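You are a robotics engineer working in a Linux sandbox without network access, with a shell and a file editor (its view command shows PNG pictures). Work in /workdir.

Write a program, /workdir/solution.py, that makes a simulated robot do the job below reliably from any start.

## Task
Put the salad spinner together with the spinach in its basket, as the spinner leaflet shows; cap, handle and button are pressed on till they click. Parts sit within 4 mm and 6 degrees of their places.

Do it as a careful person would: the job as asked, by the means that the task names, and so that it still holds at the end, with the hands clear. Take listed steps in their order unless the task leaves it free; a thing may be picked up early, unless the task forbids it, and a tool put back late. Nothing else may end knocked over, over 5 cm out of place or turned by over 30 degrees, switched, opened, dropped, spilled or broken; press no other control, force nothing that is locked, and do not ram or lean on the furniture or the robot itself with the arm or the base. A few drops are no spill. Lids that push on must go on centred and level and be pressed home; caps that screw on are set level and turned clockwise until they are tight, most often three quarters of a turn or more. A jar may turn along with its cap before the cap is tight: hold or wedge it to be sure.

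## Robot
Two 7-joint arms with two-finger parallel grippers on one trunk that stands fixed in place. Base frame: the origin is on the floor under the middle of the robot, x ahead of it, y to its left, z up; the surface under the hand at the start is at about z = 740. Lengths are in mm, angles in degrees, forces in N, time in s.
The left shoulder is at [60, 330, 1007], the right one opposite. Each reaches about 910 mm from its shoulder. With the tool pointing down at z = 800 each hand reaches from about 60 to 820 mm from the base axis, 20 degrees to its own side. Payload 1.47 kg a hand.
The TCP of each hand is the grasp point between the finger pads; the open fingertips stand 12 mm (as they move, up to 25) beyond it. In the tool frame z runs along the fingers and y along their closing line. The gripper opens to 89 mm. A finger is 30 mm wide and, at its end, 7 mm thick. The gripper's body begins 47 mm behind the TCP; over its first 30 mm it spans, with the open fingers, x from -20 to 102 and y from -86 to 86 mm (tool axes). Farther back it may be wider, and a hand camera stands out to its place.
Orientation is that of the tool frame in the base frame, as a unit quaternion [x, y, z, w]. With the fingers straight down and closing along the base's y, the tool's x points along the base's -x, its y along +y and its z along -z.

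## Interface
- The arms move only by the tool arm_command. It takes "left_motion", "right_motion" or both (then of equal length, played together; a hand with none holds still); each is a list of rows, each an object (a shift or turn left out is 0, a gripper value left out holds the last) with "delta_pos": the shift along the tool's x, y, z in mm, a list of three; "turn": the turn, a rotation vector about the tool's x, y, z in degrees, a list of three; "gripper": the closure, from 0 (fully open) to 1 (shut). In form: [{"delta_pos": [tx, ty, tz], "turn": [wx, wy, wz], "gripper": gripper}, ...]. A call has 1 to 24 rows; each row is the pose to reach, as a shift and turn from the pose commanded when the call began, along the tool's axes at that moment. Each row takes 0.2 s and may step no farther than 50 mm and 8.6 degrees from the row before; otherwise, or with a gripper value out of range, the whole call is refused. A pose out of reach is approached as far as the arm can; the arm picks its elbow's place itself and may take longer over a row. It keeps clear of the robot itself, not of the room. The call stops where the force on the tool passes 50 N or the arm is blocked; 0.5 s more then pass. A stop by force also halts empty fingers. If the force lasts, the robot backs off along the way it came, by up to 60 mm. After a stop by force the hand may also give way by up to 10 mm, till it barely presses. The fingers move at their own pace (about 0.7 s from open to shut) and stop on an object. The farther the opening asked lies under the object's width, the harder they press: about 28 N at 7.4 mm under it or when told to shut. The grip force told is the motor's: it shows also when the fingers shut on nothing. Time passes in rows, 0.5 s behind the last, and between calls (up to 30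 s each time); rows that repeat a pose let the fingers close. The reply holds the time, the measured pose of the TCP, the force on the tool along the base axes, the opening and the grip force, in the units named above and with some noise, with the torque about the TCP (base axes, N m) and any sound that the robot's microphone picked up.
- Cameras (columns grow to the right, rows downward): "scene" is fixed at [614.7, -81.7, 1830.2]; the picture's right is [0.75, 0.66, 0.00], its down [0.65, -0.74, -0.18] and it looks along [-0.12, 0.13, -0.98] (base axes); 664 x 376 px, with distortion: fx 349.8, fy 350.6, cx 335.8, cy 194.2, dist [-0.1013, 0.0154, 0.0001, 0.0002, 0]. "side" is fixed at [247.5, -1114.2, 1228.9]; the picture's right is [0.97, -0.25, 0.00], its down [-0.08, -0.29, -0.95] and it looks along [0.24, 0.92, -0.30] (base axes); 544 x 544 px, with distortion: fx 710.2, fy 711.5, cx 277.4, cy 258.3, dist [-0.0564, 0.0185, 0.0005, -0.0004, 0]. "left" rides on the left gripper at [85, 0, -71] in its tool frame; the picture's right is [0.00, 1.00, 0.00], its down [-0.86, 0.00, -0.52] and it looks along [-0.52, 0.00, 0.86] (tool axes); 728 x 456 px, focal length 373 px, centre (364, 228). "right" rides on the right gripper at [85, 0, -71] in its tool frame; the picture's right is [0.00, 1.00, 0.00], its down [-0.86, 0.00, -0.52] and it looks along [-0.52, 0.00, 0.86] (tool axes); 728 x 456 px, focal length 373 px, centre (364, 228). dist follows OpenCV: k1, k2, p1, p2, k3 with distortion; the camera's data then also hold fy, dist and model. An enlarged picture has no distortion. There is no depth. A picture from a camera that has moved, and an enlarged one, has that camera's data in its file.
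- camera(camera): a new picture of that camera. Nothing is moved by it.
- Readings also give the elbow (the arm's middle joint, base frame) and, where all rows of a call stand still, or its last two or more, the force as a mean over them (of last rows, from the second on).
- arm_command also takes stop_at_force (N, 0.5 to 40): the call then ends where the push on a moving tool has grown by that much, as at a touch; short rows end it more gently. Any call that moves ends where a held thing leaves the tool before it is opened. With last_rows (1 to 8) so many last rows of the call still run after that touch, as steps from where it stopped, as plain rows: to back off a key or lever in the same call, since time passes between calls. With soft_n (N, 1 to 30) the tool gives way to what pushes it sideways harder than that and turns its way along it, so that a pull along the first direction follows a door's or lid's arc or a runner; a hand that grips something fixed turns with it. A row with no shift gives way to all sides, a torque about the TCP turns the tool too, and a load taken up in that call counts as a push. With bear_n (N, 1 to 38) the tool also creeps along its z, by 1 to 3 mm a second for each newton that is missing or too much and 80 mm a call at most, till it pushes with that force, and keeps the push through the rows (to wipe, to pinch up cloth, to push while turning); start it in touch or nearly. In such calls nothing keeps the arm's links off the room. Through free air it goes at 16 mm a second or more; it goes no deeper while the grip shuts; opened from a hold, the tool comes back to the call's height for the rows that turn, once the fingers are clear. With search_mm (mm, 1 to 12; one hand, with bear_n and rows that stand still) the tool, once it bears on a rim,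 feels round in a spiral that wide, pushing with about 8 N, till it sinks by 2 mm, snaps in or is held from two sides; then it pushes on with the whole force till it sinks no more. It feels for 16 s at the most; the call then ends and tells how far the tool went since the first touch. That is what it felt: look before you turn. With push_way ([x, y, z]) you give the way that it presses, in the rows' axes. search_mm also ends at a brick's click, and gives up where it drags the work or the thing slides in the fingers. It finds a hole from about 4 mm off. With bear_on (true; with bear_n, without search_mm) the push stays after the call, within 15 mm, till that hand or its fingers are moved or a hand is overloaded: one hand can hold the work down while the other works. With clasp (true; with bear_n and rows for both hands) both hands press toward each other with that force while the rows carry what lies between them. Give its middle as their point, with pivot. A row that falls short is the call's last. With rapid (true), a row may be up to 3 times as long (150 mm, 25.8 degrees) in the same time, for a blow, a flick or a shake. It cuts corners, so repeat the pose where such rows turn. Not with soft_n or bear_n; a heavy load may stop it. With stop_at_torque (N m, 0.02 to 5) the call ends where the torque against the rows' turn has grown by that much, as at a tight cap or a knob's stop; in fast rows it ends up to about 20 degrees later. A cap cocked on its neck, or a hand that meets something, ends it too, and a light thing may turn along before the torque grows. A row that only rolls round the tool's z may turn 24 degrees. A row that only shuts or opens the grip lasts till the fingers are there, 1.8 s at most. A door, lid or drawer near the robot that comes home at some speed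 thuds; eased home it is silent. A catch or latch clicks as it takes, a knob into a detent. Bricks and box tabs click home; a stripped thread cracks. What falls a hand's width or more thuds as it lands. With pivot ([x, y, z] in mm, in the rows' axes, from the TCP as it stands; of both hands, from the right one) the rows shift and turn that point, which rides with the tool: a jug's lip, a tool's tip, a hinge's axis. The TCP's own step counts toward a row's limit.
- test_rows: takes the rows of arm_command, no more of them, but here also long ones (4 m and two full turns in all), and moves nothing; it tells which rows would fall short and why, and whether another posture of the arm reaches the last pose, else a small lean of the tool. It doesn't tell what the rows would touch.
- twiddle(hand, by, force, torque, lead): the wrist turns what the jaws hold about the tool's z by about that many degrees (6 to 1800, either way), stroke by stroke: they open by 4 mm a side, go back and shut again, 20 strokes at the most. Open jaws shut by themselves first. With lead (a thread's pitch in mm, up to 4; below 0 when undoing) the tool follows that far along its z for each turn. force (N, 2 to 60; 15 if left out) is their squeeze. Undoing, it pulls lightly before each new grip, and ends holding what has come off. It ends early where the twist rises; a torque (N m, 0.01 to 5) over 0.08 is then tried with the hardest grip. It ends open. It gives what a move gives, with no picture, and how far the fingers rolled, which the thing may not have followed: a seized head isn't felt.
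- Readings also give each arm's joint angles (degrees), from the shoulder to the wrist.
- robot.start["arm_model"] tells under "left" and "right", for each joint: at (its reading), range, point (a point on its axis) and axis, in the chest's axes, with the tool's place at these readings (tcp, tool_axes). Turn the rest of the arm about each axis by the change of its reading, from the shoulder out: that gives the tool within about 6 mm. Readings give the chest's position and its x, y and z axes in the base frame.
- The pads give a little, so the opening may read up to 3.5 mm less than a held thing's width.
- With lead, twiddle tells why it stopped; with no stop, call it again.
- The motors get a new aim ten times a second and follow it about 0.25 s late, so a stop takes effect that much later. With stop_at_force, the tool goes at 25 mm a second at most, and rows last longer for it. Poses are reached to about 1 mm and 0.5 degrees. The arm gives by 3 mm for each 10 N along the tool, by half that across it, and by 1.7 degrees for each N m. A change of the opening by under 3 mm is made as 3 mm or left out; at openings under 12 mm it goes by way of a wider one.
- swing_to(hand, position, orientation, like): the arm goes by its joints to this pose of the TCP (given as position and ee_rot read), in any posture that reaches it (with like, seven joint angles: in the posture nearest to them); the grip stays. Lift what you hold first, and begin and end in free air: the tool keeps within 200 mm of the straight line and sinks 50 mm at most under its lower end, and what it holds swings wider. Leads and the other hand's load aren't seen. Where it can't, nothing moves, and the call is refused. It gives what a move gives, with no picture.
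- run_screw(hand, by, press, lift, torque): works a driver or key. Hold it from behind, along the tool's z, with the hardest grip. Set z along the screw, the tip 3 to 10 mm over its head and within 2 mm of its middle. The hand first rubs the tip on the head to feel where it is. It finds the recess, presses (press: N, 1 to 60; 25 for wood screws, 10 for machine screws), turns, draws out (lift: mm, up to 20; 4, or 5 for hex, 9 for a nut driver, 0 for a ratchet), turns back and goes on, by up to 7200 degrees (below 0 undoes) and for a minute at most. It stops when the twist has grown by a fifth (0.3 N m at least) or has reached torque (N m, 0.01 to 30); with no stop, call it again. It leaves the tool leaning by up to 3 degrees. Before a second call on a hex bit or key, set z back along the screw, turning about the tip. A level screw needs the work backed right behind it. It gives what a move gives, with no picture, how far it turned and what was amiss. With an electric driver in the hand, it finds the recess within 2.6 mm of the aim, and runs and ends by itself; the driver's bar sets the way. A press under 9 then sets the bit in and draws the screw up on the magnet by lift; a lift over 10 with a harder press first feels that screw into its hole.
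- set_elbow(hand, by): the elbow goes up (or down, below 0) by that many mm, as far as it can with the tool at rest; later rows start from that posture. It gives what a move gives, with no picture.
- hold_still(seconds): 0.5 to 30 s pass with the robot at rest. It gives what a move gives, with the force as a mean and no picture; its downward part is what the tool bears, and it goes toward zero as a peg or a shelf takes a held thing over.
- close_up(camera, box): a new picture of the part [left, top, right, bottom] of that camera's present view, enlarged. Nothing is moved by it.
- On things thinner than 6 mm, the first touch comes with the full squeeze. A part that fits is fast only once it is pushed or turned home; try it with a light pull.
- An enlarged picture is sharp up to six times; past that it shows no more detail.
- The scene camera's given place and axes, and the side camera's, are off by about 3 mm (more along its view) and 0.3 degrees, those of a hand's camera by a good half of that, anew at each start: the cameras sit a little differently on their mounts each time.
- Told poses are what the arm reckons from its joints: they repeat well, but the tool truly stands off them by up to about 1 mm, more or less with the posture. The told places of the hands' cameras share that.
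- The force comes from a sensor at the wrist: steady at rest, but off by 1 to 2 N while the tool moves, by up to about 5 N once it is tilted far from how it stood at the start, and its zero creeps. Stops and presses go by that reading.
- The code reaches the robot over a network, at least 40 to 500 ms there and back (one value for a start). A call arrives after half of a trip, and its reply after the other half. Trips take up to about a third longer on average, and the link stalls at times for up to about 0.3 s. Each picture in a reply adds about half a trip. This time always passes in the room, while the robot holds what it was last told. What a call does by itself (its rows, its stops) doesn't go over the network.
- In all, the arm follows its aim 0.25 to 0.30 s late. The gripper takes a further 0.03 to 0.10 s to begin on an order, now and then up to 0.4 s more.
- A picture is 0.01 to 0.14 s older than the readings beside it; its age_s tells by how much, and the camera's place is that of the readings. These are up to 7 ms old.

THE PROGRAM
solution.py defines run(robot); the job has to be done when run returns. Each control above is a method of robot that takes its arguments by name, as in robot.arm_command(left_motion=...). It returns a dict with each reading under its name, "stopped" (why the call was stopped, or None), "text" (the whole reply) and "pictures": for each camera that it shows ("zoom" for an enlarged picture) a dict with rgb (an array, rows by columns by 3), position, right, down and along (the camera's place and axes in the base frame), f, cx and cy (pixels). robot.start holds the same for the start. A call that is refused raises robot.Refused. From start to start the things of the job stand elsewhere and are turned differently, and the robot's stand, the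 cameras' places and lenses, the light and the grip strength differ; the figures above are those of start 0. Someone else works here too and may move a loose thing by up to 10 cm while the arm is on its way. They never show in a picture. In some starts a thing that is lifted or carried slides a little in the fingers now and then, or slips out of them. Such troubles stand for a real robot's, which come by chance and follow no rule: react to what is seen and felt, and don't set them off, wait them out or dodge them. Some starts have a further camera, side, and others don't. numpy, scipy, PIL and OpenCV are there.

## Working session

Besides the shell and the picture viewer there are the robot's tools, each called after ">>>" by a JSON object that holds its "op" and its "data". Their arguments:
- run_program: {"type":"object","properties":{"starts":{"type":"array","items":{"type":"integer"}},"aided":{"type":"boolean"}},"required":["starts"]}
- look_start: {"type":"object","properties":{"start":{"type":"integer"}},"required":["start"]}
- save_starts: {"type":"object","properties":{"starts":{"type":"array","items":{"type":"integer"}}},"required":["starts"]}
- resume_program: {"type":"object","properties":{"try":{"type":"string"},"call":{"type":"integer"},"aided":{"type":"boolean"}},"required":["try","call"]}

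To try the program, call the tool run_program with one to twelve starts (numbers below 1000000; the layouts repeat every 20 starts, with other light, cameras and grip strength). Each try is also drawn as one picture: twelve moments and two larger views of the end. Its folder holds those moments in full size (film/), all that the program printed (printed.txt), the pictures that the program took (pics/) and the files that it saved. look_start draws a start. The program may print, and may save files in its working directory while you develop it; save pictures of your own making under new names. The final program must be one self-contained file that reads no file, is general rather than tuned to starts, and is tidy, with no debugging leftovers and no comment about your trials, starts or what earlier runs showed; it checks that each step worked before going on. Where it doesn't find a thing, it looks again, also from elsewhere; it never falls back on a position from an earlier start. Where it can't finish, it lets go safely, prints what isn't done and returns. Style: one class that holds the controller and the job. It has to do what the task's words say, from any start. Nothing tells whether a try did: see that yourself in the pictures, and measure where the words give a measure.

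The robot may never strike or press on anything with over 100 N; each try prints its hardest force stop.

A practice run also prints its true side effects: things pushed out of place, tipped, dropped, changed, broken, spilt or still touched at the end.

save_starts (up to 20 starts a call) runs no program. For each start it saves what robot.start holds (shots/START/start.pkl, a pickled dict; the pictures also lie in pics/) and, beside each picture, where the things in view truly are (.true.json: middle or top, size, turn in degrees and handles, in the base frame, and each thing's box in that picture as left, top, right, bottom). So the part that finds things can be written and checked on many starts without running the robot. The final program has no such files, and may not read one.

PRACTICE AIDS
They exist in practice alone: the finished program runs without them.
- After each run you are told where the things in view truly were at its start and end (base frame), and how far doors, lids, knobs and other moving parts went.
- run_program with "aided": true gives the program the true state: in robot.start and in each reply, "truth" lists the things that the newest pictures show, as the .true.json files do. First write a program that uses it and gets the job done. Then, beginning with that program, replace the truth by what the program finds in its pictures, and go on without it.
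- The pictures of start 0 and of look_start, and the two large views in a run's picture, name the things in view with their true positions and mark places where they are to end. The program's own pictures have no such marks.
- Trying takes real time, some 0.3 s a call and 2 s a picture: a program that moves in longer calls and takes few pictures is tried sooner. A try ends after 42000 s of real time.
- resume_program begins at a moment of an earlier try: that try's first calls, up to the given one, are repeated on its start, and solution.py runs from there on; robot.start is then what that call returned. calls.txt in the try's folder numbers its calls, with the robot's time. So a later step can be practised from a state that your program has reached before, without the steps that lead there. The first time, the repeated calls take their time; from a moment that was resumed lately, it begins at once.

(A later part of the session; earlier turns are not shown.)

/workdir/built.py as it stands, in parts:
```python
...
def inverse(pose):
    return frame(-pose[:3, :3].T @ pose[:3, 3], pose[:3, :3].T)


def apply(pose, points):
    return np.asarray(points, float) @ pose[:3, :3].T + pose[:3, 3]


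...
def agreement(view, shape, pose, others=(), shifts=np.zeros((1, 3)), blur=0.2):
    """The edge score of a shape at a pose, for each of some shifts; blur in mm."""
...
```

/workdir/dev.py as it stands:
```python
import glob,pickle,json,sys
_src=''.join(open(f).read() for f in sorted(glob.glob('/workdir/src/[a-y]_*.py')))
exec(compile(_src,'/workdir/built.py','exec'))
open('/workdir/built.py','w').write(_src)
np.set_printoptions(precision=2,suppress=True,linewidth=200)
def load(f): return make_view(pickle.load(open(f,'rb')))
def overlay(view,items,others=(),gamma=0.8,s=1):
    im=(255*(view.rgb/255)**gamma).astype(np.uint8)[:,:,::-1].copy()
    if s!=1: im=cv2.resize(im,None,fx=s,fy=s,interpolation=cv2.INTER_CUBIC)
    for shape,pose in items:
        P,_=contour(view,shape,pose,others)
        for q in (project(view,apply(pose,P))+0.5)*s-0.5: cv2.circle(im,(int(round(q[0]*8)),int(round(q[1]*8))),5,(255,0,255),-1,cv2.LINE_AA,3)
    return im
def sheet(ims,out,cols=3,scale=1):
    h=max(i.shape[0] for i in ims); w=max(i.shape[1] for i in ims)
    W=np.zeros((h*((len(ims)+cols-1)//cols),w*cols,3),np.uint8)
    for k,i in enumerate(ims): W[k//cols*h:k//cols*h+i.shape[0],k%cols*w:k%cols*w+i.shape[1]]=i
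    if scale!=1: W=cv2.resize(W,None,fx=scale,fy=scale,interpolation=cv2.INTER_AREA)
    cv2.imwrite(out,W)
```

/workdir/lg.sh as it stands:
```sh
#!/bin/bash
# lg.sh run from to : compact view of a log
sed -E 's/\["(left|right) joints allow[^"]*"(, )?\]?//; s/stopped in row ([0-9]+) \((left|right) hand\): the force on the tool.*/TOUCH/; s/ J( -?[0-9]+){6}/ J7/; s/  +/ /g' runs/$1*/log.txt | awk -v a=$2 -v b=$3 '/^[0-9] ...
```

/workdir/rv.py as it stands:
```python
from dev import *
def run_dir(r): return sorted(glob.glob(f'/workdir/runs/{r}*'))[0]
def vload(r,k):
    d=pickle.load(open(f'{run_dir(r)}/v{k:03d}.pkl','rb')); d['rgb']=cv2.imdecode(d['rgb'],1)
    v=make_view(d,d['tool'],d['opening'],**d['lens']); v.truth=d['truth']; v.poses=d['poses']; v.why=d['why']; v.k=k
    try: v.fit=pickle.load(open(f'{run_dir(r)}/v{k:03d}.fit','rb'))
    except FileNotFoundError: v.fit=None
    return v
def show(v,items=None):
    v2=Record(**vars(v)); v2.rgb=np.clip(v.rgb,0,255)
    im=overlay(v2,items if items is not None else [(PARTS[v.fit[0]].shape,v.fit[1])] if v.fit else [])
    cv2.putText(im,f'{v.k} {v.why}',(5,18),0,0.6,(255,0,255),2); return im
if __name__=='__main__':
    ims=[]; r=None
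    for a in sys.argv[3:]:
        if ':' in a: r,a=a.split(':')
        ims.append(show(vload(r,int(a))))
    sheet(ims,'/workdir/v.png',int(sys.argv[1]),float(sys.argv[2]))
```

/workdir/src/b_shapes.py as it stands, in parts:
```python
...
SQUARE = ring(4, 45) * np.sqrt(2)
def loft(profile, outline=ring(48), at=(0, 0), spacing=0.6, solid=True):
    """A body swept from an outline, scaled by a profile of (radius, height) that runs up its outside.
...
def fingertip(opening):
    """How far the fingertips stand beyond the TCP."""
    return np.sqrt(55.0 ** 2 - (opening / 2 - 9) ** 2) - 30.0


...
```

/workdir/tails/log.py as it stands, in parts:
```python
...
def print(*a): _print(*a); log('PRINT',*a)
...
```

```bash
cd /workdir && ./lg.sh 018_start3 0 400 200 | head -330
```

```text
1 5s l survey/travel 20 [ 473.9 240.5 1069.5] yaw 147 lean 25 F [ 0. 0.1 -0.1] o 88.7 0.2 J7 -19 
2 7s l survey/travel 5 [ 484. 260.9 1069. ] yaw 180 lean 31 F [-0.3 0.2 -0.2] o 88.7 0.1 J7 10 
4 13s r survey/travel 20 [ 471.3 -247.4 1063.3] yaw -147 lean 25 F [ 0.3 -0.4 0.1] o 88.7 0.1 J7 -5 
5 15s r survey/travel 5 [ 483.6 -260. 1069.8] yaw -180 lean 31 F [0. 0.1 0.9] o 88.7 0.1 J7 28 
 SPOTS search bowl #2 330 1.00@621,23 1.00@529,207 0.75@741,268 0.64@731,-126 0.62@614,182 
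 SPOTS search bowl #4 330 1.00@621,23 0.72@727,-120 0.60@468,-119 0.59@730,-262 0.56@343,-180 
 SPOTS identify bowl #5 10 1.00@620,24 
 MEASURE identify search bowl #5 score 0.62 err [ 0.8 0.9 -0.2] yaw 0.0 lean 0.0/0 true [620.0, 25.0, 788.0]
 SPOTS search basket #2 650 0.73@650,255 0.23@619,427 0.22@720,345 0.18@732,173 0.17@548,173 
 SPOTS search basket #4 650 0.68@633,-207 0.12@472,-217 0.11@595,-39 0.10@556,-310 0.07@713,87 
 SPOTS identify basket #6 10 0.73@650,254 
 MEASURE identify search basket #6 score 0.71 err [0.8 1.1 0.5] yaw 0.0 lean 0.1/0 true [651.0, 256.0, 780.0]
 SPOTS search spinach #2 650 0.95@529,210 0.92@615,381 0.91@681,408 0.45@724,236 0.41@724,278 
 SPOTS search spinach #4 650 0.23@656,-145 0.14@623,-170 0.13@530,-251 0.10@651,-182 0.10@636,-212 
 SPOTS identify spinach #7 10 0.96@528,211 err [ 1. 1.8 -0. ] yaw 0.0 lean 0.0/0 true [528.0, 210.0, 764.0]
 SPOTS search spinach #2 650 0.95@529,210 0.92@615,381 0.91@681,408 0.45@724,236 0.41@724,278 
 SPOTS search spinach #4 650 0.23@656,-145 0.14@623,-170 0.13@530,-251 0.10@651,-182 0.10@636,-212 
 SPOTS identify spinach #8 10 0.95@615,382 err [ 1. 1.1 -0. ] yaw 0.0 lean 0.0/0 true [615.0, 381.0, 764.0]
 SPOTS search spinach #2 650 0.95@529,210 0.92@615,381 0.91@681,408 0.45@724,236 0.41@724,278 
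 SPOTS search spinach #4 650 0.23@656,-145 0.14@623,-170 0.13@530,-251 0.10@651,-182 0.10@636,-212 
 SPOTS identify spinach #9 10 0.87@681,408 err [0.6 2.8 0. ] yaw 0.0 lean 0.0/0 true [681.0, 406.0, 764.0]
 SPOTS search disc #2 650 1.00@508,348 0.73@676,257 0.51@759,356 0.51@503,229 0.48@764,168 
 SPOTS search disc #4 650 0.65@327,-318 0.61@521,-174 0.55@741,-68 0.50@757,-314 0.48@626,35 
 SPOTS identify disc #10 10 1.00@506,349 
 MEASURE identify search disc #10 score 0.82 err [0.5 0.8 0.8] yaw -2.0 lean 0.1/0 true [509.0, 349.0, 765.0]
 SPOTS search lid #2 650 0.90@675,257 0.19@754,402 0.19@626,451 0.16@706,120 0.15@639,-114 
 SPOTS search lid #4 650 0.92@650,-199 0.12@462,-209 0.09@570,-314 0.09@608,-4 0.07@574,147 
 SPOTS identify lid #11 10 0.99@647,-199 
 MEASURE identify search lid #11 score 0.80 err [-0.1 -0.8 -1.1] yaw -0.5 lean 0.2/0 true [651.0, -198.0, 760.0]
 SPOTS search gear #2 650 0.21@414,294 0.21@414,275 0.19@415,256 0.18@472,-72 0.17@414,313 
 SPOTS search gear #4 650 0.62@586,-338 0.18@533,125 0.17@476,121 0.14@514,125 0.14@445,123 
 SPOTS identify gear #12 10 0.94@586,-338 
 MEASURE identify search gear #12 score 0.70 err [-0.1 0.1 -1.2] yaw -0.7 lean 0.2/0 true [587.0, -338.0, 752.0]
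 SPOTS search wheel #2 650 1.00@491,-126 0.60@558,-113 0.60@703,365 0.58@619,46 0.58@720,241 
 SPOTS search wheel #4 650 1.00@491,-133 0.87@296,-364 0.68@377,-394 0.63@649,11 0.61@590,30 
 SPOTS identify wheel #13 10 0.87@491,-131 
 MEASURE identify search wheel #13 score 0.54 err [ 0.5 0.4 -0.6] yaw -35.8 lean 0.1/0 true [491.0, -133.0, 757.0]
 SPOTS search cap #2 650 0.42@467,-99 0.38@516,-99 0.34@591,-140 0.32@392,263 0.31@392,209 
 SPOTS search cap #4 650 0.96@631,-339 0.40@445,-640 0.39@523,-640 0.38@500,-639 0.38@474,-640 
 SPOTS identify cap #14 10 0.87@631,-339 
 MEASURE identify search cap #14 score 0.84 err [-0.6 0.1 -0.3] yaw 0.0 lean 0.1/0 true [633.0, -340.0, 751.0]
 SPOTS search handle #2 650 0.42@521,208 0.41@624,391 0.41@683,420 0.40@727,207 0.38@636,192 
 SPOTS search handle #4 650 0.70@537,-246 0.27@673,-129 0.26@637,-275 0.25@712,-237 0.25@699,-145 
 SPOTS identify handle #15 10 0.64@537,-247 
 MEASURE identify search handle #15 score 0.77 err [ 0.3 -0.5 -1.6] yaw 0.0 lean 85.9/84 true [532.0, -249.0, 755.0]
 SPOTS search button #2 650 0.00@643,-133 0.00@665,-133 0.00@686,-133 0.00@707,-133 0.00@728,-133 
 SPOTS search button #4 650 0.80@681,-348 0.09@662,-346 0.09@701,-353 0.07@595,-346 0.04@686,-366 
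 SPOTS identify button #16 10 1.00@681,-348 
 MEASURE identify search button #16 score 0.78 err [-0.9 -0. -0.4] yaw 0.0 lean 0.1/0 true [681.0, -348.0, 759.0]
19 41s r hand_for/park/travel 14 [ 621. -235.4 1038.2] yaw 90 lean 24 F [-0.3 0.7 0.7] o 88.7 0.0 J7 80 
20 44s l gauge_base/look_at/travel 9 [ 623.3 26.6 1006.6] yaw -180 lean 21 F [ 0. -0.2 -0.2] o 88.7 0.1 J7 45 
 MEASURE inspect gauge_base bowl #17 score 0.67 err [ 0.6 0.2 -0.1] yaw 0.0 lean 0.1/0 true [620.0, 25.0, 788.0]
22 48s l find/look_at/travel 7 [ 616. 255.8 1038.4] yaw 180 lean 31 F [ 0.2 -0.3 -0.3] o 88.7 0.1 J7 12 
 SPOTS search basket #18 40 0.98@652,256 
 SPOTS identify basket #19 10 0.97@652,256 
 MEASURE identify search basket #19 score 0.68 err [0.8 1.1 0.1] yaw 0.0 lean 0.0/0 true [651.0, 256.0, 780.0]
 SPOTS review spinach #18 5 0.87@528,210 err [0.8 0.9 0. ] yaw 0.0 lean 0.0/0 true [528.0, 210.0, 764.0]
 SPOTS review spinach #18 5 0.94@614,381 err [-0.3 0.5 -0. ] yaw 0.0 lean 0.0/0 true [615.0, 381.0, 764.0]
 SPOTS review spinach #18 5 0.95@680,408 err [-0.7 2.6 0. ] yaw 0.0 lean 0.0/0 true [681.0, 406.0, 764.0]
 SPOTS review disc #18 5 1.00@509,347 
25 53s l take/travel 6 [652.3 257.2 866.4] yaw 150 lean 0 F [-0.1 0. -0.3] o 88.7 0.2 J7 -16 
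26 54s l take/travel/set_fingers 1 [652.3 257.1 866.1] yaw 150 lean 0 F [-0.1 -0.3 -0.1] o 30.1 0.0 J7 -16 
27 56s l take/travel/feel 3 [651.5 258. 856.1] yaw 150 lean 0 F [-0.1 0.6 0. ] o 30.1 0.0 J7 -16 
 MEASURE inspect take basket #20 score 0.67 err [0.4 1.5 0.7] yaw 0.0 lean 0.2/0 true [651.0, 256.0, 780.0]
29 58s l take 1 [651.3 257.8 852.9] yaw 150 lean 0 F [ 0.1 0.1 -0.1] o 30.1 0.0 J7 -16 
30 63s l take/feel 20 [651.4 256.9 803. ] yaw 150 lean 0 F [ 0.1 -0.3 0. ] o 30.1 0.0 J7 -16 
31 66s l take/feel 12 [651.7 257.7 774.2] yaw 150 lean 0 F [ 0. -0.2 0. ] o 30.1 0.0 J7 -15 
32 68s l take/set_fingers 1 [651.8 257.6 774.5] yaw 150 lean 1 F [ 0.2 -0.4 -0.1] o 21.7 28.2 J7 -15 
33 69s l take/rise 3 [651.5 257.4 795. ] yaw 150 lean 1 F [-0.1 -0.1 -0.8] o 21.7 28.6 J7 -15 
34 71s l put/travel 5 [652. 256.9 882.9] yaw 150 lean 0 F [ 0.1 -0.4 -1.2] o 21.7 27.5 J7 -17 
35 74s l put/travel 7 [621. 26.3 883.9] yaw 150 lean 1 F [ 0.3 0.1 -0.3] o 21.7 28.2 J7 7 
 MEASURE measure_hold put basket #21 score 0.49 err [0.1 1.1 1. ] yaw 0.0 lean 0.8/0 true [620.0, 25.0, 889.0]
 MEASURE spinner_at watch_spinner bowl #22 score 0.48 err [-1.7 -2.7 -0.3] yaw 0.0 lean 0.1/0 true [620.0, 25.0, 788.0]
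38 77s l put 1 [620.7 25. 880.9] yaw 150 lean 0 F [-0.2 -0.2 -0.5] o 21.7 28.3 J7 7 
39 78s l put 2 [621.8 25.1 876.2] yaw 150 lean 0 F [ 0.1 -0.2 -0.7] o 21.7 28.2 J7 7 
40 82s l put/feel 14 [621.7 25.4 805.9] yaw 150 lean 1 F [ 0.1 0.1 -0.4] o 21.7 27.5 J7 8 
41 86s l put/insert/feel 17 [621.8 25.6 778.9] yaw 150 lean 1 F [-0.1 -0.1 0.3] o 21.7 28.5 J7 8 ['TOUCH']
42 87s l put/set_fingers 1 [621.8 25.6 778.8] yaw 150 lean 1 F [ 0.1 0.2 -0.2] o 29.4 0.0 J7 8 
43 90s l put/rise 4 [621.7 25.1 807.5] yaw 150 lean 1 F [ 0.2 0. -0.1] o 29.4 0.1 J7 8 
44 92s l verify/look_at/travel 4 [620.8 24.9 878.7] yaw 150 lean 1 F [ 0.2 -0.2 -0.6] o 29.4 0.0 J7 6 
45 94s l verify/look_at/travel 4 [631.2 19.6 969.5] yaw 150 lean 16 F [ 0.3 -0.1 0.3] o 29.4 0.1 J7 6 
46 95s l verify/look_at/travel/set_fingers 1 [632.1 19.7 969.7] yaw 150 lean 16 F [ 0.1 0.2 -0.1] o 88.3 0.0 J7 6 
 MEASURE inspect verify basket #23 score 0.71 err [-0.1 1. 0.5] yaw 0.0 lean 0.1/0 true [622.0, 25.0, 784.0]
DONE basket err [-0.1 0.9 0.4] yaw 0.0 lean 0.0/0 true [622.0, 25.0, 784.0]
48 99s l find/look_at/travel 8 [ 496.9 228.8 1039.9] yaw 150 lean 31 F [ 0.3 -0.3 -0.2] o 88.3 0.0 J7 -38 
 SPOTS search spinach #24 40 0.90@529,210 0.14@550,187 0.14@501,226 0.11@529,245 0.11@500,194 
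 SPOTS identify spinach #25 10 0.98@529,210 err [ 1.6 0.7 -0. ] yaw 0.0 lean 0.0/0 true [528.0, 210.0, 764.0]
 SPOTS review spinach #24 5 0.88@615,382 err [0.9 1.5 0. ] yaw 0.0 lean 0.0/0 true [615.0, 381.0, 764.0]
 SPOTS review disc #24 5 1.00@509,348 
51 103s l take/travel 8 [530.1 211.5 865.5] yaw 105 lean 0 F [-0.1 -0.1 -0.1] o 88.3 0.1 J7 -58 
52 105s l take/travel/set_fingers 1 [530.2 211.7 865.7] yaw 105 lean 0 F [-0.1 0.3 -0.2] o 48.4 0.0 J7 -58 
53 108s l take/travel/feel 9 [529.7 210. 823. ] yaw 105 lean 0 F [0.1 0.1 0. ] o 48.4 0.1 J7 -57 
 SPOTS inspect spinach #26 11 0.78@528,213 err [ 0.9 3.9 -0. ] yaw 0.0 lean 0.0/0 true [528.0, 210.0, 764.0]
55 110s l take 2 [528.9 213.7 819.1] yaw 105 lean 0 F [ 0.2 -0.2 0.1] o 48.4 0.0 J7 -57 
56 114s l take/feel 16 [529.2 213.8 780.3] yaw 105 lean 0 F [ 0. -0.1 -0.1] o 48.4 0.1 J7 -56 
57 115s l take/set_fingers 1 [529. 213.8 780.2] yaw 105 lean 0 F [ 0. -0.1 -0.1] o 38.1 3.0 J7 -56 
58 117s l take/rise 3 [528.5 213.7 800.3] yaw 105 lean 0 F [ 0. 0.2 -0.5] o 38.1 2.6 J7 -56 
59 119s l put/travel 5 [528.2 213.7 889.2] yaw 105 lean 0 F [ 0.2 0. -0.5] o 38.1 2.8 J7 -59 
60 121s l put/travel 7 [623. -5. 890.9] yaw 90 lean 0 F [ 0.2 0. -0.2] o 37.5 2.6 J7 -52 
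 MEASURE spinner_at watch_spinner basket #27 score 0.46 err [-4.2 -3.8 0.4] yaw 0.0 lean 0.0/0 true [622.0, 25.0, 784.0]
62 123s l put/travel 1 [617.5 -10.9 889.3] yaw 90 lean 0 F [-0.2 0.2 -0.2] o 37.5 2.5 J7 -51 
 MEASURE spinner_at watch_spinner basket #28 score 0.45 err [-4.2 -3.9 0.4] yaw 0.0 lean 0.0/0 true [622.0, 25.0, 784.0]
64 125s l put 1 [617.8 -9.8 885.9] yaw 90 lean 0 F [0. 0. 0.] o 37.5 2.4 J7 -52 
65 127s l put 2 [618. -10.4 881.5] yaw 90 lean 1 F [-0.4 0. -0.3] o 37.5 2.2 J7 -51 
66 130s l put/feel 13 [618. -10.4 820.4] yaw 90 lean 0 F [ 0.1 0. -0.2] o 37.5 2.7 J7 -50 
67 134s l put/insert/feel 14 [617.9 -10.7 793. ] yaw 90 lean 0 F [ 0.1 -0.3 0. ] o 37.5 2.2 J7 -50 
68 135s l put/set_fingers 1 [617.7 -10.5 792.9] yaw 90 lean 0 F [0.3 0. 0.2] o 46.5 0.1 J7 -50 
69 137s l put/rise 4 [617.5 -10.7 823.6] yaw 90 lean 0 F [-0.2 -0.2 -0.4] o 46.5 0.0 J7 -51 
70 139s l verify/look_at/travel 3 [617.9 -10.2 876.4] yaw 90 lean 0 F [-0.1 -0.1 0.4] o 46.5 0.0 J7 -52 
71 141s l verify/look_at/travel 6 [598.6 20.4 951.2] yaw 120 lean 31 F [ 0.1 -0.3 -0.1] o 46.5 0.0 J7 -48 
72 143s l verify/look_at/travel/set_fingers 1 [599.7 20.2 951. ] yaw 120 lean 31 F [-0.1 -0.1 -0.1] o 88.7 0.0 J7 -48 
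DONE spinach err [-0.2 4.7 5.4] yaw 0.0 lean 0.0/0 true [618.0, -15.0, 771.0]
74 147s l find/look_at/travel 12 [ 584.2 400.8 1038.7] yaw 150 lean 31 F [-0.2 -0.3 0.1] o 88.7 0.1 J7 -63 
 SPOTS search spinach #30 40 0.99@614,382 0.14@583,381 0.13@597,408 0.13@628,412 0.13@639,360 
 SPOTS identify spinach #31 10 0.99@614,382 err [-0.1 1.2 -0. ] yaw 0.0 lean 0.0/0 true [615.0, 381.0, 764.0]
 SPOTS review spinach #30 5 0.96@680,408 err [-0.5 2.9 0. ] yaw 0.0 lean 0.0/0 true [681.0, 406.0, 764.0]
 SPOTS review disc #30 5 1.00@507,350 
77 152s l take/travel 13 [615.2 382. 865.8] yaw 59 lean 0 F [ 0.1 -0.1 0.2] o 88.7 0.0 J7 -119 
78 154s l take/travel/set_fingers 1 [615.1 382.4 865.8] yaw 60 lean 0 F [ 0.2 -0.4 -0.2] o 48.7 0.0 J7 -119 
79 156s l take/travel/feel 9 [615.1 381.8 823.1] yaw 60 lean 0 F [ 0. -0.3 0. ] o 48.7 0.1 J7 -118 
 SPOTS inspect spinach #32 11 0.78@619,383 err [ 4.4 2.6 -0. ] yaw 0.0 lean 0.0/0 true [615.0, 381.0, 764.0]
81 158s l take 2 [619.1 384.2 818.7] yaw 60 lean 0 F [0.3 0. 0. ] o 48.7 0.2 J7 -118 
82 163s l take/feel 16 [619.3 383.2 779.8] yaw 60 lean 0 F [ 0.1 -0.4 0.1] o 48.7 0.1 J7 -116 
83 165s l take/set_fingers 1 [620.1 383.2 780.6] yaw 60 lean 0 F [-0.1 -0.6 -0.2] o 38.4 5.5 J7 -116 
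84 166s l take/rise 3 [620.1 382.8 800.4] yaw 60 lean 0 F [ 0. -0.2 -0.2] o 38.4 5.1 J7 -116 
85 168s l put/travel 5 [619.4 383.1 890. ] yaw 60 lean 0 F [ 0.5 -0.2 -0.2] o 38.4 4.9 J7 -119 
86 172s l put/travel 10 [644.4 37.7 891.4] yaw 30 lean 0 F [-0.1 -0.3 0.2] o 38.4 5.5 J7 -113 
 MEASURE spinner_at watch_spinner basket #33 score 0.55 err [-3.7 -3.3 0.4] yaw 0.0 lean 0.0/0 true [621.0, 24.0, 784.0]
88 175s l put 1 [645. 35.8 887.9] yaw 30 lean 0 F [ 0.1 -0.1 -0.1] o 38.4 5.8 J7 -113 
89 176s l put 2 [644.7 37. 883.4] yaw 30 lean 0 F [ 0.1 -0.1 -0.2] o 38.4 5.2 J7 -113 
90 180s l put/feel 13 [645.5 37.1 820.7] yaw 30 lean 0 F [0. 0. 0.1] o 38.4 5.2 J7 -112 
91 184s l put/insert/feel 14 [645.4 36.9 797.3] yaw 30 lean 0 F [0.2 0.1 0. ] o 38.4 5.1 J7 -111 ['TOUCH']
92 185s l put/set_fingers 1 [645.7 36.8 798.5] yaw 30 lean 0 F [ 0.1 -0.2 0. ] o 45.6 0.2 J7 -111 
93 187s l put/rise 4 [644.9 36.8 828.4] yaw 30 lean 0 F [-0.1 -0.4 0.2] o 45.6 0.0 J7 -112 
94 188s l verify/look_at/travel 3 [645.1 36.7 875.6] yaw 30 lean 0 F [-0.1 0. -0.4] o 45.6 0.1 J7 -113 
95 192s l verify/look_at/travel 10 [645.4 73.3 952.6] yaw 90 lean 31 F [ 0.2 -0.4 -0.6] o 45.6 0.1 J7 -81 
96 193s l verify/look_at/travel/set_fingers 1 [645.7 73.7 952.6] yaw 90 lean 31 F [-0.1 -0.2 -0.1] o 88.7 0.1 J7 -81 
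DONE spinach err [-10.9 -3.1 1.4] yaw 0.0 lean 0.0/54 true [656.0, 40.0, 775.0]
98 197s l find/look_at/travel 11 [ 662.3 440. 1040.3] yaw 120 lean 31 F [ 0.2 -0.3 -0.4] o 88.7 0.1 J7 -85 
 SPOTS search spinach #35 40 0.97@681,408 0.14@661,432 0.13@694,378 0.13@713,414 0.12@692,437 
 SPOTS identify spinach #36 10 1.00@680,408 err [-0.2 2.9 0. ] yaw 0.0 lean 0.0/0 true [681.0, 406.0, 764.0]
 SPOTS review disc #35 5 1.00@507,350 
101 202s l take/travel 10 [682.3 409.1 865. ] yaw -180 lean 0 F [-0.5 -0.3 0. ] o 88.7 0.1 J7 -6 
102 204s l take/travel/set_fingers 1 [682.2 409.4 865.2] yaw -180 lean 0 F [-0.3 -0.1 -0.2] o 48.7 0.1 J7 -6 
103 206s l take/travel/feel 9 [680. 408.7 823.2] yaw 180 lean 0 F [ 0. -0.2 0.3] o 48.7 0.1 J7 -6 
 SPOTS inspect spinach #37 11 0.58@679,406 err [-1.9 0.2 0. ] yaw 0.0 lean 0.0/0 true [681.0, 406.0, 764.0]
105 208s l take 2 [678.9 406.2 818.7] yaw -180 lean 0 F [ 0. -0.1 -0.1] o 48.7 0.1 J7 -6 
106 212s l take/feel 16 [679.4 406.2 780.5] yaw 180 lean 0 F [0.1 0.2 0.2] o 48.7 0.2 J7 -6 
107 214s l take/set_fingers 1 [679.4 406.2 780.7] yaw 180 lean 0 F [-0.1 0. 0.1] o 38.4 3.6 J7 -6 
108 216s l take/rise 3 [679.1 406.1 801. ] yaw 180 lean 0 F [-0.2 -0.2 -0.5] o 38.4 4.2 J7 -6 
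109 218s l put/travel 5 [678.5 406.4 890. ] yaw 180 lean 0 F [0.2 0. 0. ] o 38.4 4.4 J7 -6 
110 221s l put/travel 11 [592.5 36.8 890.9] yaw 150 lean 0 F [-0.2 -0.3 0. ] o 38.4 3.8 J7 4 
 MEASURE spinner_at watch_spinner basket #38 score 0.57 err [-3.9 -3.5 0.4] yaw 0.0 lean 0.0/0 true [621.0, 24.0, 784.0]
112 223s l put 1 [590.6 36.2 888.5] yaw 150 lean 0 F [-0.1 0.1 -0.1] o 38.4 3.6 J7 4 
113 225s l put 2 [590.5 37.5 882.6] yaw 150 lean 0 F [ 0.3 -0.2 -0.2] o 38.4 4.1 J7 4 
114 228s l put/feel 13 [590.9 37.1 820.2] yaw 150 lean 0 F [ 0.2 -0.1 -0.1] o 38.4 4.1 J7 5 
115 232s l put/insert/feel 14 [590.1 37.1 793.6] yaw 150 lean 0 F [-0.1 -0.3 -0.2] o 38.4 4.0 J7 5 
116 233s l put/set_fingers 1 [590.3 37. 793.6] yaw 150 lean 0 F [ 0.2 -0.3 0. ] o 45.9 0.1 J7 5 
117 235s l put/rise 4 [590.3 36.8 824.1] yaw 150 lean 0 F [ 0. -0.1 -0.4] o 45.9 0.0 J7 5 
118 237s l verify/look_at/travel 3 [590.5 37. 876.6] yaw 150 lean 0 F [ 0.1 0. -0.2] o 45.9 0.0 J7 4 
< truncated lines 161-171 >
...take/travel/set_fingers 1 [509.9 349.3 866.7] yaw -84 lean 0 F [ 0.2 -0.6 -0.2] o 17.1 0.2 J7 92 
129 256s l take/travel/feel 8 [509. 349.3 826.4] yaw -84 lean 0 F [ 0.2 -0.1 -0.1] o 17.1 0.0 J7 91 
 MEASURE inspect take disc #43 score 0.73 err [ 1.7 -1.9 1.5] yaw 0.6 lean 0.0/0 true [509.0, 349.0, 765.0]
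131 258s l take 1 [510.8 346.6 824. ] yaw -84 lean 0 F [ 0.3 0.1 -0.1] o 17.1 0.0 J7 90 
132 262s l take/feel 12 [510.5 347. 794.5] yaw -84 lean 0 F [ 0.2 -0.1 0. ] o 17.1 0.0 J7 89 
133 263s l take/set_fingers 1 [510.5 347. 794.6] yaw -84 lean 0 F [0. 0. 0.] o 8.1 27.7 J7 89 
134 264s l take/rise 3 [511. 347.4 815. ] yaw -84 lean 0 F [ 0.3 0.2 -1. ] o 8.1 28.0 J7 90 
135 267s l put/travel 5 [510.2 347.5 902.8] yaw -84 lean 0 F [ 0.4 -0.1 -0.2] o 8.1 28.3 J7 93 
136 270s l put/travel 10 [621.3 23.5 903. ] yaw -90 lean 1 F [ 0.3 0.2 -0.9] o 8.1 27.9 J7 118 
 MEASURE measure_hold put disc #44 score 0.74 err [ 1.7 -1.9 1.3] yaw 0.8 lean 0.5/0 true [620.0, 25.0, 874.0]
 MEASURE spinner_at watch_spinner basket #45 score 0.42 err [-3.8 -3.1 0.1] yaw 0.0 lean 0.1/0 true [621.0, 24.0, 784.0]
139 272s l put/travel 1 [615.9 21.1 902.9] yaw -90 lean 0 F [ 0. 0. -1.1] o 8.1 28.2 J7 118 
 MEASURE measure_hold put disc #46 score 0.74 err [ 1.4 -1.8 1. ] yaw 0.8 lean 0.2/0 true [615.0, 23.0, 874.0]
 MEASURE spinner_at watch_spinner basket #47 score 0.45 err [-3.8 -3.2 0.1] yaw 0.0 lean 0.0/0 true [621.0, 24.0, 784.0]
142 275s l put 1 [617.5 21.3 899.9] yaw -90 lean 0 F [ 0. 0. -0.7] o 8.1 27.6 J7 119 
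143 277s l put 2 [616.3 20.4 895.2] yaw -90 lean 1 F [ 0. -0.5 -0.6] o 8.1 28.0 J7 118 
144 281s l put/insert/feel 19 [616.4 19.8 866.3] yaw -90 lean 0 F [0.8 0. 0.2] o 8.1 27.7 J7 118 ['TOUCH']
145 282s l put/set_fingers 1 [616.5 19.9 866.3] yaw -90 lean 0 F [ 0.1 -0.2 -0.1] o 17.1 0.0 J7 118 
146 284s l put/rise 4 [616.3 20.1 895.9] yaw -90 lean 0 F [ 0. -0.4 -0.4] o 17.1 0.1 J7 118 
147 286s l verify/look_at/travel 1 [616.2 20.3 903.3] yaw -90 lean 0 F [ 0.1 0.2 -0.1] o 17.1 0.0 J7 118 
148 289s l verify/look_at/travel 13 [ 629.4 20.7 1023.9] yaw -180 lean 16 F [ 0.4 0. -0.3] o 17.1 0.1 J7 37 
149 291s l verify/look_at/travel/set_fingers 1 [ 629.4 20.6 1024.1] yaw -180 lean 16 F [ 0.2 0. -0.3] o 88.7 0.1 J7 37 
 MEASURE inspect verify disc #48 score 0.68 err [0.4 1. 2.1] yaw -1.0 lean 0.1/0 true [618.0, 23.0, 835.0]
DONE disc err [0.4 1. 0.6] yaw -1.0 lean 0.0/0 true [618.0, 23.0, 835.0]
151 295s l hand_for/park/travel 14 [ 612.2 279.2 1037.5] yaw -90 lean 24 F [-0.2 0. -0.1] o 88.7 0.1 J7 79 
152 299s r gauge_base/look_at/travel 14 [ 619.8 24. 1054. ] yaw -180 lean 21 F [0.2 0. 0.3] o 88.7 0.1 J7 38 
 MEASURE inspect gauge_base disc #49 score 0.78 err [ 0.5 -0.2 -1.4] yaw -1.1 lean 0.3/0 true [618.0, 23.0, 835.0]
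154 302s r find/look_at/travel 7 [ 614.1 -198.3 1038.5] yaw 180 lean 31 F [ 0.7 -0.4 0.4] o 88.7 0.0 J7 25 
 SPOTS search lid #50 40 0.94@651,-198 
 SPOTS identify lid #51 10 0.95@651,-196 
 MEASURE identify search lid #51 score 0.81 err [ 0.5 -0.6 -1.2] yaw -0.1 lean 0.0/0 true [651.0, -198.0, 760.0]
 SPOTS review gear #50 5 0.86@586,-338 
 SPOTS review wheel #50 5 1.00@493,-134 
 SPOTS review cap #50 5 0.64@632,-338 
 SPOTS review handle #50 5 0.53@539,-245 
 SPOTS review button #50 5 0.96@681,-348 
157 307s r take/travel 6 [ 652.2 -148.9 884.3] yaw 180 lean 0 F [-0.2 0. 0. ] o 88.7 0.0 J7 12 
158 308s r take/travel/set_fingers 1 [ 652.1 -149.4 884.8] yaw 180 lean 0 F [-0.1 -0.3 -0.2] o 38.1 0.0 J7 12 
159 312s r take/travel/feel 14 [ 652.3 -148.3 814.7] yaw 180 lean 0 F [-0.1 -0.2 -0.1] o 38.1 0.2 J7 11 
 MEASURE inspect take lid #52 score 0.66 err [-0. -0.1 -3. ] yaw 0.2 lean 0.1/0 true [651.0, -198.0, 760.0]
161 314s r take 2 [ 650.9 -148.4 809.6] yaw -180 lean 0 F [-0.2 -0.1 0.2] o 38.1 0.0 J7 10 
162 318s r take/feel 14 [ 650.9 -147.9 778.2] yaw -180 lean 0 F [-0.1 0.1 2.1] o 38.1 0.2 J7 10 
163 319s r take/set_fingers 1 [ 651.5 -148.2 778.9] yaw -180 lean 0 F [ 0.3 -0.6 4.2] o 27.9 27.9 J7 10 
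164 321s r take/rise 3 [ 650.2 -148.1 796.7] yaw -180 lean 0 F [ 0.2 0.4 -1. ] o 27.9 27.8 J7 10 
165 323s r put/travel 6 [ 650.5 -147.9 911.9] yaw -180 lean 0 F [-0.4 -0.1 -1. ] o 27.9 28.0 J7 12 
166 326s r put/travel 7 [620.2 72.7 912.7] yaw 179 lean 1 F [ 0.2 0. -0.8] o 27.9 27.8 J7 33 
 MEASURE measure_hold put lid #53 score 0.69 err [-0.9 -0.7 -3.5] yaw 0.8 lean 0.5/0 true [619.0, 23.0, 893.0]
 MEASURE spinner_at watch_spinner disc #54 score 0.70 err [ 0.8 -4.7 -1. ] yaw -1.5 lean 0.3/0 true [618.0, 23.0, 835.0]
169 329s r put/travel 1 [621.3 68.7 910.5] yaw 179 lean 1 F [ 0.1 0. -1.1] o 27.9 27.6 J7 34 
 MEASURE measure_hold put lid #55 score 0.70 err [-1.1 -0.5 -3.9] yaw 0.4 lean 0.5/1 true [620.0, 19.0, 893.0]
 MEASURE spinner_at watch_spinner disc #56 score 0.67 err [ 0.8 -3.8 -1.4] yaw -1.7 lean 0.0/0 true [618.0, 23.0, 835.0]
172 332s r put 1 [621.3 69.3 909.1] yaw 179 lean 1 F [ 0.2 -0.1 -0.9] o 27.9 27.7 J7 33 
173 333s r put 3 [621.8 67.8 902.1] yaw 179 lean 0 F [ 0.5 0.2 -0.7] o 27.9 28.0 J7 33 
174 335s r put/feel 2 [620.6 68.9 893.3] yaw 179 lean 1 F [ 0.2 0. -1.3] o 27.9 28.2 J7 33 
175 339s r put/insert/feel 17 [621.3 67.5 870.2] yaw 179 lean 1 F [ 0.4 0.1 -0.1] o 27.9 28.2 J7 33 ['TOUCH']
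176 341s r put/insert/bear 8 [621. 68.9 865.9] yaw 179 lean 2 F [1.1 1.4 4.3] o 27.9 28.1 J7 34 bear_n=7 
177 344s r put/insert/bear 8 [621.3 68.6 867.9] yaw 179 lean 1 F [-0.3 -0.2 1.6] o 27.9 27.7 J7 34 bear_n=1 
178 345s r put/set_fingers 1 [622.2 68.2 867.3] yaw 179 lean 1 F [ 0.1 0.1 -0.1] o 38.4 0.0 J7 34 
179 347s r put/rise 4 [621.9 68.7 897.6] yaw 179 lean 1 F [ 0.2 0. -0.5] o 38.4 0.0 J7 34 
180 349s r verify/look_at/travel 5 [ 633.6 26.8 1050.4] yaw -150 lean 16 F [0.5 0.1 0.4] o 38.4 0.0 J7 0 
181 351s r verify/look_at/travel/set_fingers 1 [ 633.3 26.8 1050.1] yaw -150 lean 16 F [ 0.3 0.2 -0.1] o 88.7 0.1 J7 0 
 MEASURE inspect verify lid #57 score 0.77 err [ 0.4 -0.3 -2.2] yaw -0.7 lean 1.2/3 true [620.0, 18.0, 849.0]
DONE lid err [ 0.3 -0.6 -5.4] yaw -0.7 lean 0.0/3 true [620.0, 18.0, 849.0]
183 355s r find/look_at/travel 11 [ 552.2 -338.2 1038.9] yaw -180 lean 31 F [ 0.5 -0.6 0.1] o 88.7 0.1 J7 7 
 SPOTS search gear #58 40 0.60@587,-338 0.00@547,-368 0.00@566,-368 0.00@585,-368 0.00@604,-368 
 SPOTS identify gear #59 10 0.98@587,-338 
 MEASURE identify search gear #59 score 0.85 err [ 0.4 -0.3 -1.2] yaw -0.6 lean 0.0/0 true [587.0, -338.0, 752.0]
 SPOTS review cap #58 5 0.57@632,-340 
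 SPOTS review handle #58 5 0.58@539,-251 
 SPOTS review button #58 5 1.00@680,-348 
186 359s r take/travel 7 [ 586.9 -338.8 890.5] yaw 156 lean 0 F [0.2 0.2 0.1] o 88.7 0.0 J7 17 
187 361s r take/travel/set_fingers 1 [ 586.6 -339.1 890.6] yaw 156 lean 0 F [0.3 0.1 0.2] o 32.9 0.1 J7 17 
188 366s r take/travel/feel 19 [ 587.1 -338.9 798.1] yaw 156 lean 0 F [0.3 0.2 0.2] o 32.9 0.1 J7 14 
 MEASURE inspect take gear #60 score 0.61 err [-1. -0.7 -3.2] yaw -0.8 lean 0.1/0 true [587.0, -338.0, 752.0]
190 368s r take 2 [ 586.9 -337.8 792.8] yaw 156 lean 0 F [0.2 0. 0.5] o 32.9 0.1 J7 13 
191 371s r take/feel 8 [ 585.6 -339.5 773. ] yaw 156 lean 0 F [0.4 0.2 0.2] o 32.9 0.1 J7 12 
192 372s r take/set_fingers 1 [ 585.5 -339.3 773.2] yaw 156 lean 0 F [0.3 0.3 0.1] o 23.9 28.1 J7 12 
193 374s r take/rise 3 [ 585.4 -339.4 793.6] yaw 156 lean 0 F [0.3 0.1 0.2] o 23.9 27.6 J7 13 
194 376s r put/travel 6 [ 585.1 -339.8 910.2] yaw 156 lean 0 F [0.1 0.1 0. ] o 23.9 28.3 J7 18 
195 379s r put/travel 10 [570.7 5.5 912.4] yaw -166 lean 0 F [ 0.5 -0.3 -0.1] o 23.9 28.4 J7 17 
 MEASURE measure_hold put gear #61 score 0.67 err [-0.4 -0.2 -4.2] yaw -0.0 lean 1.1/1 true [571.0, 6.0, 891.0]
 MEASURE sight_seat run disc #62 score 0.51 err [-0.5 -1.2 -2.4] yaw 1.5 lean 0.0/1 true [620.0, 21.0, 836.0]
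 SEAT gear #62 True err [-0.5 -1.2 -2.4] yaw 1.5 lean 0.0/1 true [620.0, 21.0, 836.0]
198 383s r put 5 [620.5 20.4 909.8] yaw -165 lean 1 F [0. 0.1 0.5] o 23.9 27.9 J7 14 
199 384s r put 2 [618.8 19.7 904.3] yaw -165 lean 1 F [0.4 0.3 0.3] o 23.9 28.0 J7 15 
200 389s r put/insert/feel 20 [619.9 19.9 872.6] yaw -165 lean 1 F [-0.2 0.1 0.5] o 23.9 27.3 J7 14 ['TOUCH']
201 390s r put/set_fingers 1 [619.9 19.9 872.6] yaw -165 lean 1 F [ 0. 0.2 -0.1] o 32.9 0.1 J7 14 
202 392s r put/rise 4 [619.8 19.8 903.1] yaw -165 lean 1 F [ 0.2 0.4 -0.2] o 32.9 0.0 J7 14 
203 394s r verify/look_at/travel 4 [611.7 15.4 954.2] yaw -150 lean 16 F [0.2 0.3 0.1] o 32.9 0.0 J7 1 
204 395s r verify/look_at/travel/set_fingers 1 [611.7 15.6 954.5] yaw -150 lean 16 F [0.4 0.2 0.5] o 88.7 0.2 J7 1 
 MEASURE inspect verify gear #63 score 0.69 err [ 0.4 0.6 -3.9] yaw 0.1 lean 0.2/3 true [620.0, 20.0, 851.0]
DONE gear err [ 0.4 0.6 -5.9] yaw 0.1 lean 0.0/3 true [620.0, 20.0, 851.0]
206 398s r find/look_at/travel 7 [ 461.4 -151.6 1039.2] yaw -150 lean 31 F [0.1 0.2 0.1] o 88.7 0.1 J7 -7 
 SPOTS search wheel #64 40 1.00@491,-132 0.28@469,-91 0.21@470,-173 0.17@532,-111 0.01@525,-162 
 SPOTS identify wheel #65 10 1.00@491,-132 
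 MEASURE identify search wheel #65 score 0.79 err [ 0.8 0.9 -1.8] yaw -0.0 lean 0.0/0 true [491.0, -133.0, 757.0]
 SPOTS review handle #64 5 0.56@539,-249 
209 403s r take/travel 10 [ 482.1 -150.5 890.5] yaw 150 lean 0 F [ 0. -0.4 0. ] o 88.7 0.1 J7 54 
210 405s r take/travel/set_fingers 1 [ 481.6 -150.9 890.4] yaw 150 lean 0 F [0.3 0. 0. ] o 16.1 0.1 J7 53 
211 410s r take/travel/feel 17 [ 481.4 -150.3 807.8] yaw 150 lean 0 F [0.3 0.2 0.4] o 16.1 0.0 J7 54 
 MEASURE inspect take wheel #66 score 0.60 err [-1.9 -0.5 -3.6] yaw -0.0 lean 0.1/0 true [491.0, -133.0, 757.0]
213 412s r take 2 [ 478.8 -151.4 803.2] yaw 150 lean 0 F [0.2 0. 0.1] o 16.1 0.1 J7 53 
214 415s r take/feel 10 [ 478.9 -151.3 782. ] yaw 150 lean 0 F [0.1 0.1 0.8] o 15.5 0.0 J7 53 ['TOUCH']
215 416s r take/set_fingers 1 [ 478.9 -151.3 782. ] yaw 150 lean 0 F [0.2 0.2 0.2] o 6.8 27.6 J7 53 
216 418s r take/rise 3 [ 479. -151.3 801.3] yaw 150 lean 0 F [ 0.2 0. -0.2] o 6.8 28.0 J7 53 
217 420s r put/travel 6 [ 478. -152.8 921.1] yaw 150 lean 0 F [ 0.6 0.3 -0.8] o 6.8 27.8 J7 53 
218 422s r put/travel 5 [567.6 -42.3 919.8] yaw 177 lean 0 F [-0.2 0.2 -0.1] o 6.8 28.1 J7 34 
 MEASURE measure_hold put wheel #67 score 0.61 err [-1.1 -0.4 -4.5] yaw -0.2 lean 0.2/0 true [570.0, -22.0, 896.0]
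 MEASURE sight_seat run lid #68 score 0.61 err [-1.6 -0.6 -6.4] yaw -0.7 lean 0.0/3 true [620.0, 18.0, 850.0]
 SEAT wheel #68 True err [-1.6 -0.6 -6.4] yaw -0.7 lean 0.0/3 true [620.0, 18.0, 850.0]
221 425s r put 4 [615.8 -45.4 916.8] yaw 177 lean 0 F [0.1 0.3 0. ] o 6.8 27.6 J7 31 
222 427s r put 2 [615.3 -44.1 912.5] yaw 178 lean 0 F [-0.2 -0.1 0. ] o 6.8 27.9 J7 31 
223 431s r put/insert/feel 20 [615.5 -44.5 884.2] yaw 178 lean 0 F [ 0.9 -0.6 0.4] o 6.8 27.2 J7 31 ['TOUCH']
224 433s r put/insert/bear 8 [615.2 -44.7 883.2] yaw 178 lean 0 F [-0.4 -0.9 6.7] o 6.8 28.2 J7 31 bear_n=7 
225 436s r put/insert/bear 8 [614.5 -45.2 883.4] yaw 178 lean 0 F [1. 0.5 1. ] o 6.8 27.5 J7 31 bear_n=1 
226 442s r put/insert/bear 8 [612.9 -41.4 876.9] yaw 178 lean 1 F [-0.1 0.5 0.6] o 6.8 27.9 J7 31 bear_n=7 search_mm=4 ['the right tool went since the first touch: [-2.0, 4.0, -6.2]', 'stopped in row 
227 444s r put/insert/bear 8 [613. -41.3 876.9] yaw 178 lean 0 F [0.3 0. 0.4] o 6.8 27.1 J7 31 bear_n=1 
228 446s r put/set_fingers 1 [613.1 -41.7 877.2] yaw 178 lean 0 F [ 0.1 -1.1 1.1] o 15.5 0.1 J7 31 
229 448s r put/rise 4 [612.9 -40.6 906.9] yaw 178 lean 0 F [0.2 0.2 0. ] o 16.1 0.0 J7 31 
230 449s r verify/look_at/travel 3 [611.8 -22.1 978.6] yaw 180 lean 16 F [ 0.5 -0.1 0.4] o 16.1 0.0 J7 38 
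231 451s r verify/look_at/travel/set_fingers 1 [611.6 -21.2 978.7] yaw 180 lean 16 F [0.5 0.2 0.4] o 88.7 0.1 J7 38 
 MEASURE inspect verify wheel #69 score 0.73 err [-0.1 -0.5 -4.1] yaw -0.5 lean 0.5/0 true [616.0, -17.0, 853.0]
PRINT Trying again: the wheel sits askew.
233 454s r find/look_at/travel 3 [ 580.3 -18.7 1039. ] yaw -180 lean 31 F [ 1. -0.1 0.3] o 88.7 0.1 J7 51 
 SPOTS search wheel #70 40 0.55@579,-30 0.43@627,-24 0.35@598,12 0.28@649,23 
 SPOTS identify wheel #71 10 0.57@583,-22 
 MEASURE identify search wheel #71 score 0.02 err [-35.1 -4.2 -95.5] yaw -117.1 lean 0.0/0 true [616.0, -17.0, 853.0]
 SPOTS search wheel #70 330 0.72@719,-339 0.71@820,-57 0.66@839,165 0.59@384,-134 0.58@811,27 
 SPOTS identify wheel #72 10 0.76@719,-339 
 MEASURE identify search wheel #72 score 0.05 err [ 104. -325.5 -95.4] yaw 86.0 lean 0.0/0 true [616.0, -17.0, 853.0]
 SPOTS identify wheel #73 10 0.56@392,-123 
 MEASURE identify search wheel #73 score 0.02 err [-219.9 -104.8 -95.5] yaw 155.7 lean 0.0/0 true [616.0, -17.0, 853.0]
 SPOTS identify wheel #74 10 0.52@583,-22 
 MEASURE identify search wheel #74 score -0.02 err [-34.8 -5. -95.5] yaw -117.5 lean 0.0/0 true [616.0, -17.0, 853.0]
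 SPOTS identify wheel #75 10 0.43@483,-123 
 MEASURE identify search wheel #75 score 0.07 err [-135.6 -105.8 -95.6] yaw -45.0 lean 0.0/0 true [616.0, -17.0, 853.0]
240 462s r find/look_at/travel 5 [ 445.9 -105.6 1040.6] yaw 180 lean 31 F [0.8 0. 0.3] o 88.7 0.1 J7 52 
 SPOTS search wheel #76 40 0.42@477,-129 0.26@524,-67 0.24@521,-129 0.22@469,-81 
 SPOTS identify wheel #77 10 0.44@475,-131 
 MEASURE identify search wheel #77 score -0.01 err [-139.3 -111.7 -95.5] yaw -84.4 lean 0.0/0 true [616.0, -17.0, 853.0]
 SPOTS identify wheel #78 10 0.49@531,-61 
 MEASURE identify search wheel #78 score 0.04 err [-88.3 -48.6 -95.5] yaw -47.7 lean 0.0/0 true [616.0, -17.0, 853.0]
 SPOTS identify wheel #79 10 0.28@513,-125 
 MEASURE identify search wheel #79 score -0.00 err [-103.3 -109.1 -95.5] yaw -176.2 lean 0.0/0 true [616.0, -17.0, 853.0]
 SPOTS identify wheel #80 10 0.31@469,-88 
 MEASURE identify search wheel #80 score 0.01 err [-143.6 -68.9 -95.5] yaw -174.6 lean 0.0/0 true [616.0, -17.0, 853.0]
 SPOTS search wheel #76 330 0.82@271,-223 0.79@377,-224 0.74@586,-13 0.58@671,11 0.55@475,105 
 SPOTS identify wheel #81 10 0.82@269,-224 
 MEASURE identify search wheel #81 score 0.06 err [-350.1 -211.8 -95.5] yaw 91.0 lean 0.0/0 true [616.0, -17.0, 853.0]
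 SPOTS identify wheel #82 10 0.76@376,-224 
 MEASURE identify search wheel #82 score 0.01 err [-241.1 -206.1 -95.5] yaw -175.2 lean 0.0/0 true [616.0, -17.0, 853.0]
 SPOTS identify wheel #83 10 0.65@586,-12 
 MEASURE identify search wheel #83 score -0.05 err [-31.8 0.6 -95.5] yaw 93.6 lean 0.0/0 true [616.0, -17.0, 853.0]
 SPOTS identify wheel #84 10 0.59@671,11 
 MEASURE identify search wheel #84 score 0.04 err [ 58.8 28.1 -95.5] yaw -48.7 lean 0.0/0 true [616.0, -17.0, 853.0]
250 475s r hand_for/park/travel 15 [ 612.5 -248.6 1038.2] yaw 90 lean 24 F [-0.1 0.5 -0.4] o 88.7 0.0 J7 79 
251 478s l find/look_at/travel 12 [ 451.3 114.3 1039.4] yaw -150 lean 31 F [ 0.3 0.2 -0.1] o 88.7 0.1 J7 82 
 SPOTS search wheel #85 40 0.46@500,113 0.37@464,172 0.18@457,109 0.02@520,162 
 SPOTS identify wheel #86 10 0.54@500,115 
 MEASURE identify search wheel #86 score -0.02 err [-117.7 137.9 -95.5] yaw 65.7 lean 0.0/0 true [616.0, -17.0, 853.0]
```

View /workdir/start0/pics/000_scene.png

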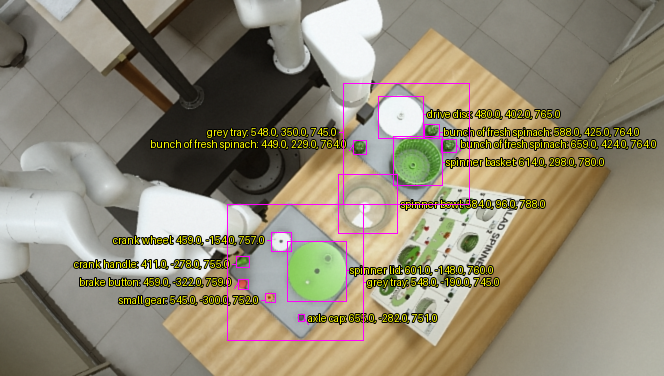

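```bash
cd /workdir && cat > t12.py <<'EOF'
from rv import *
ims=[]
for r in ['018_start3','018_start0','017_start0']:
  for k in (2,4):
    d=pickle.load(open(f'{run_dir(r)}/v{k:03d}.pkl','rb'))
    print(r,k,d['lens'],d['opening'],d['f'], apply(inverse(d['tool']),d['position']))
    v=vload(r,k)
    half, tip = v.opening / 2, fingertip(v.opening)
    fingers = [loft([(0, tip - length), (1, tip - length), (1, tip - inset), (0, tip - inset)],
                    SQUARE * [width / 2, thickness / 2], at=(0, side * (half + middle)))
               for width, thickness, middle, length, inset in FINGER_LAYERS for side in (1, -1)]
    bare = Record(**{**vars(v), 'tool': None}); bare.rgb=np.clip(bare.rgb,0,255)
    print(agreement(bare,fingers,v.tool))
    im=overlay(bare,[(fingers,v.tool)],s=3)
    ims.append(np.hstack([im[750:1368,300:900],im[750:1368,1284:1884]]))
sheet(ims[:4],'v.png',2,0.8)
EOF
python3 t12.py
```

```text
018_start3 2 {'shift': array([0.91, 0.03, 0.15]), 'balance': array([1.03, 0.97, 1.  ], dtype=float32)} 88.7 373.4 [ 86.2    0.4  -71.24]
[0.57]
018_start3 4 {'shift': array([-0.21, -2.81, -0.42]), 'balance': array([1.07, 0.98, 0.96], dtype=float32)} 88.7 373.4 [ 84.12  -1.08 -71.1 ]
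[0.4]
018_start0 2 {'shift': array([-1.25, -0.14, -1.  ]), 'balance': array([1.01, 0.96, 1.03], dtype=float32)} 88.8 373.4 [ 86.25   0.59 -71.26]
[0.58]
018_start0 4 {'shift': array([ 0.23, -0.58,  4.45]), 'balance': array([0.96, 1.  , 1.04], dtype=float32)} 88.8 373.4 [ 84.07  -0.34 -71.21]
[0.53]
017_start0 2 {'shift': array([-0.96, -0.81, -0.49]), 'balance': array([1.01, 0.96, 1.03], dtype=float32)} 88.8 373.4 [ 85.97   0.34 -70.88]
[0.59]
017_start0 4 {'shift': array([ 0.01, -0.57,  3.95]), 'balance': array([0.96, 1.  , 1.04], dtype=float32)} 88.8 373.4 [ 83.72  -0.05 -70.93]
[0.55]
```

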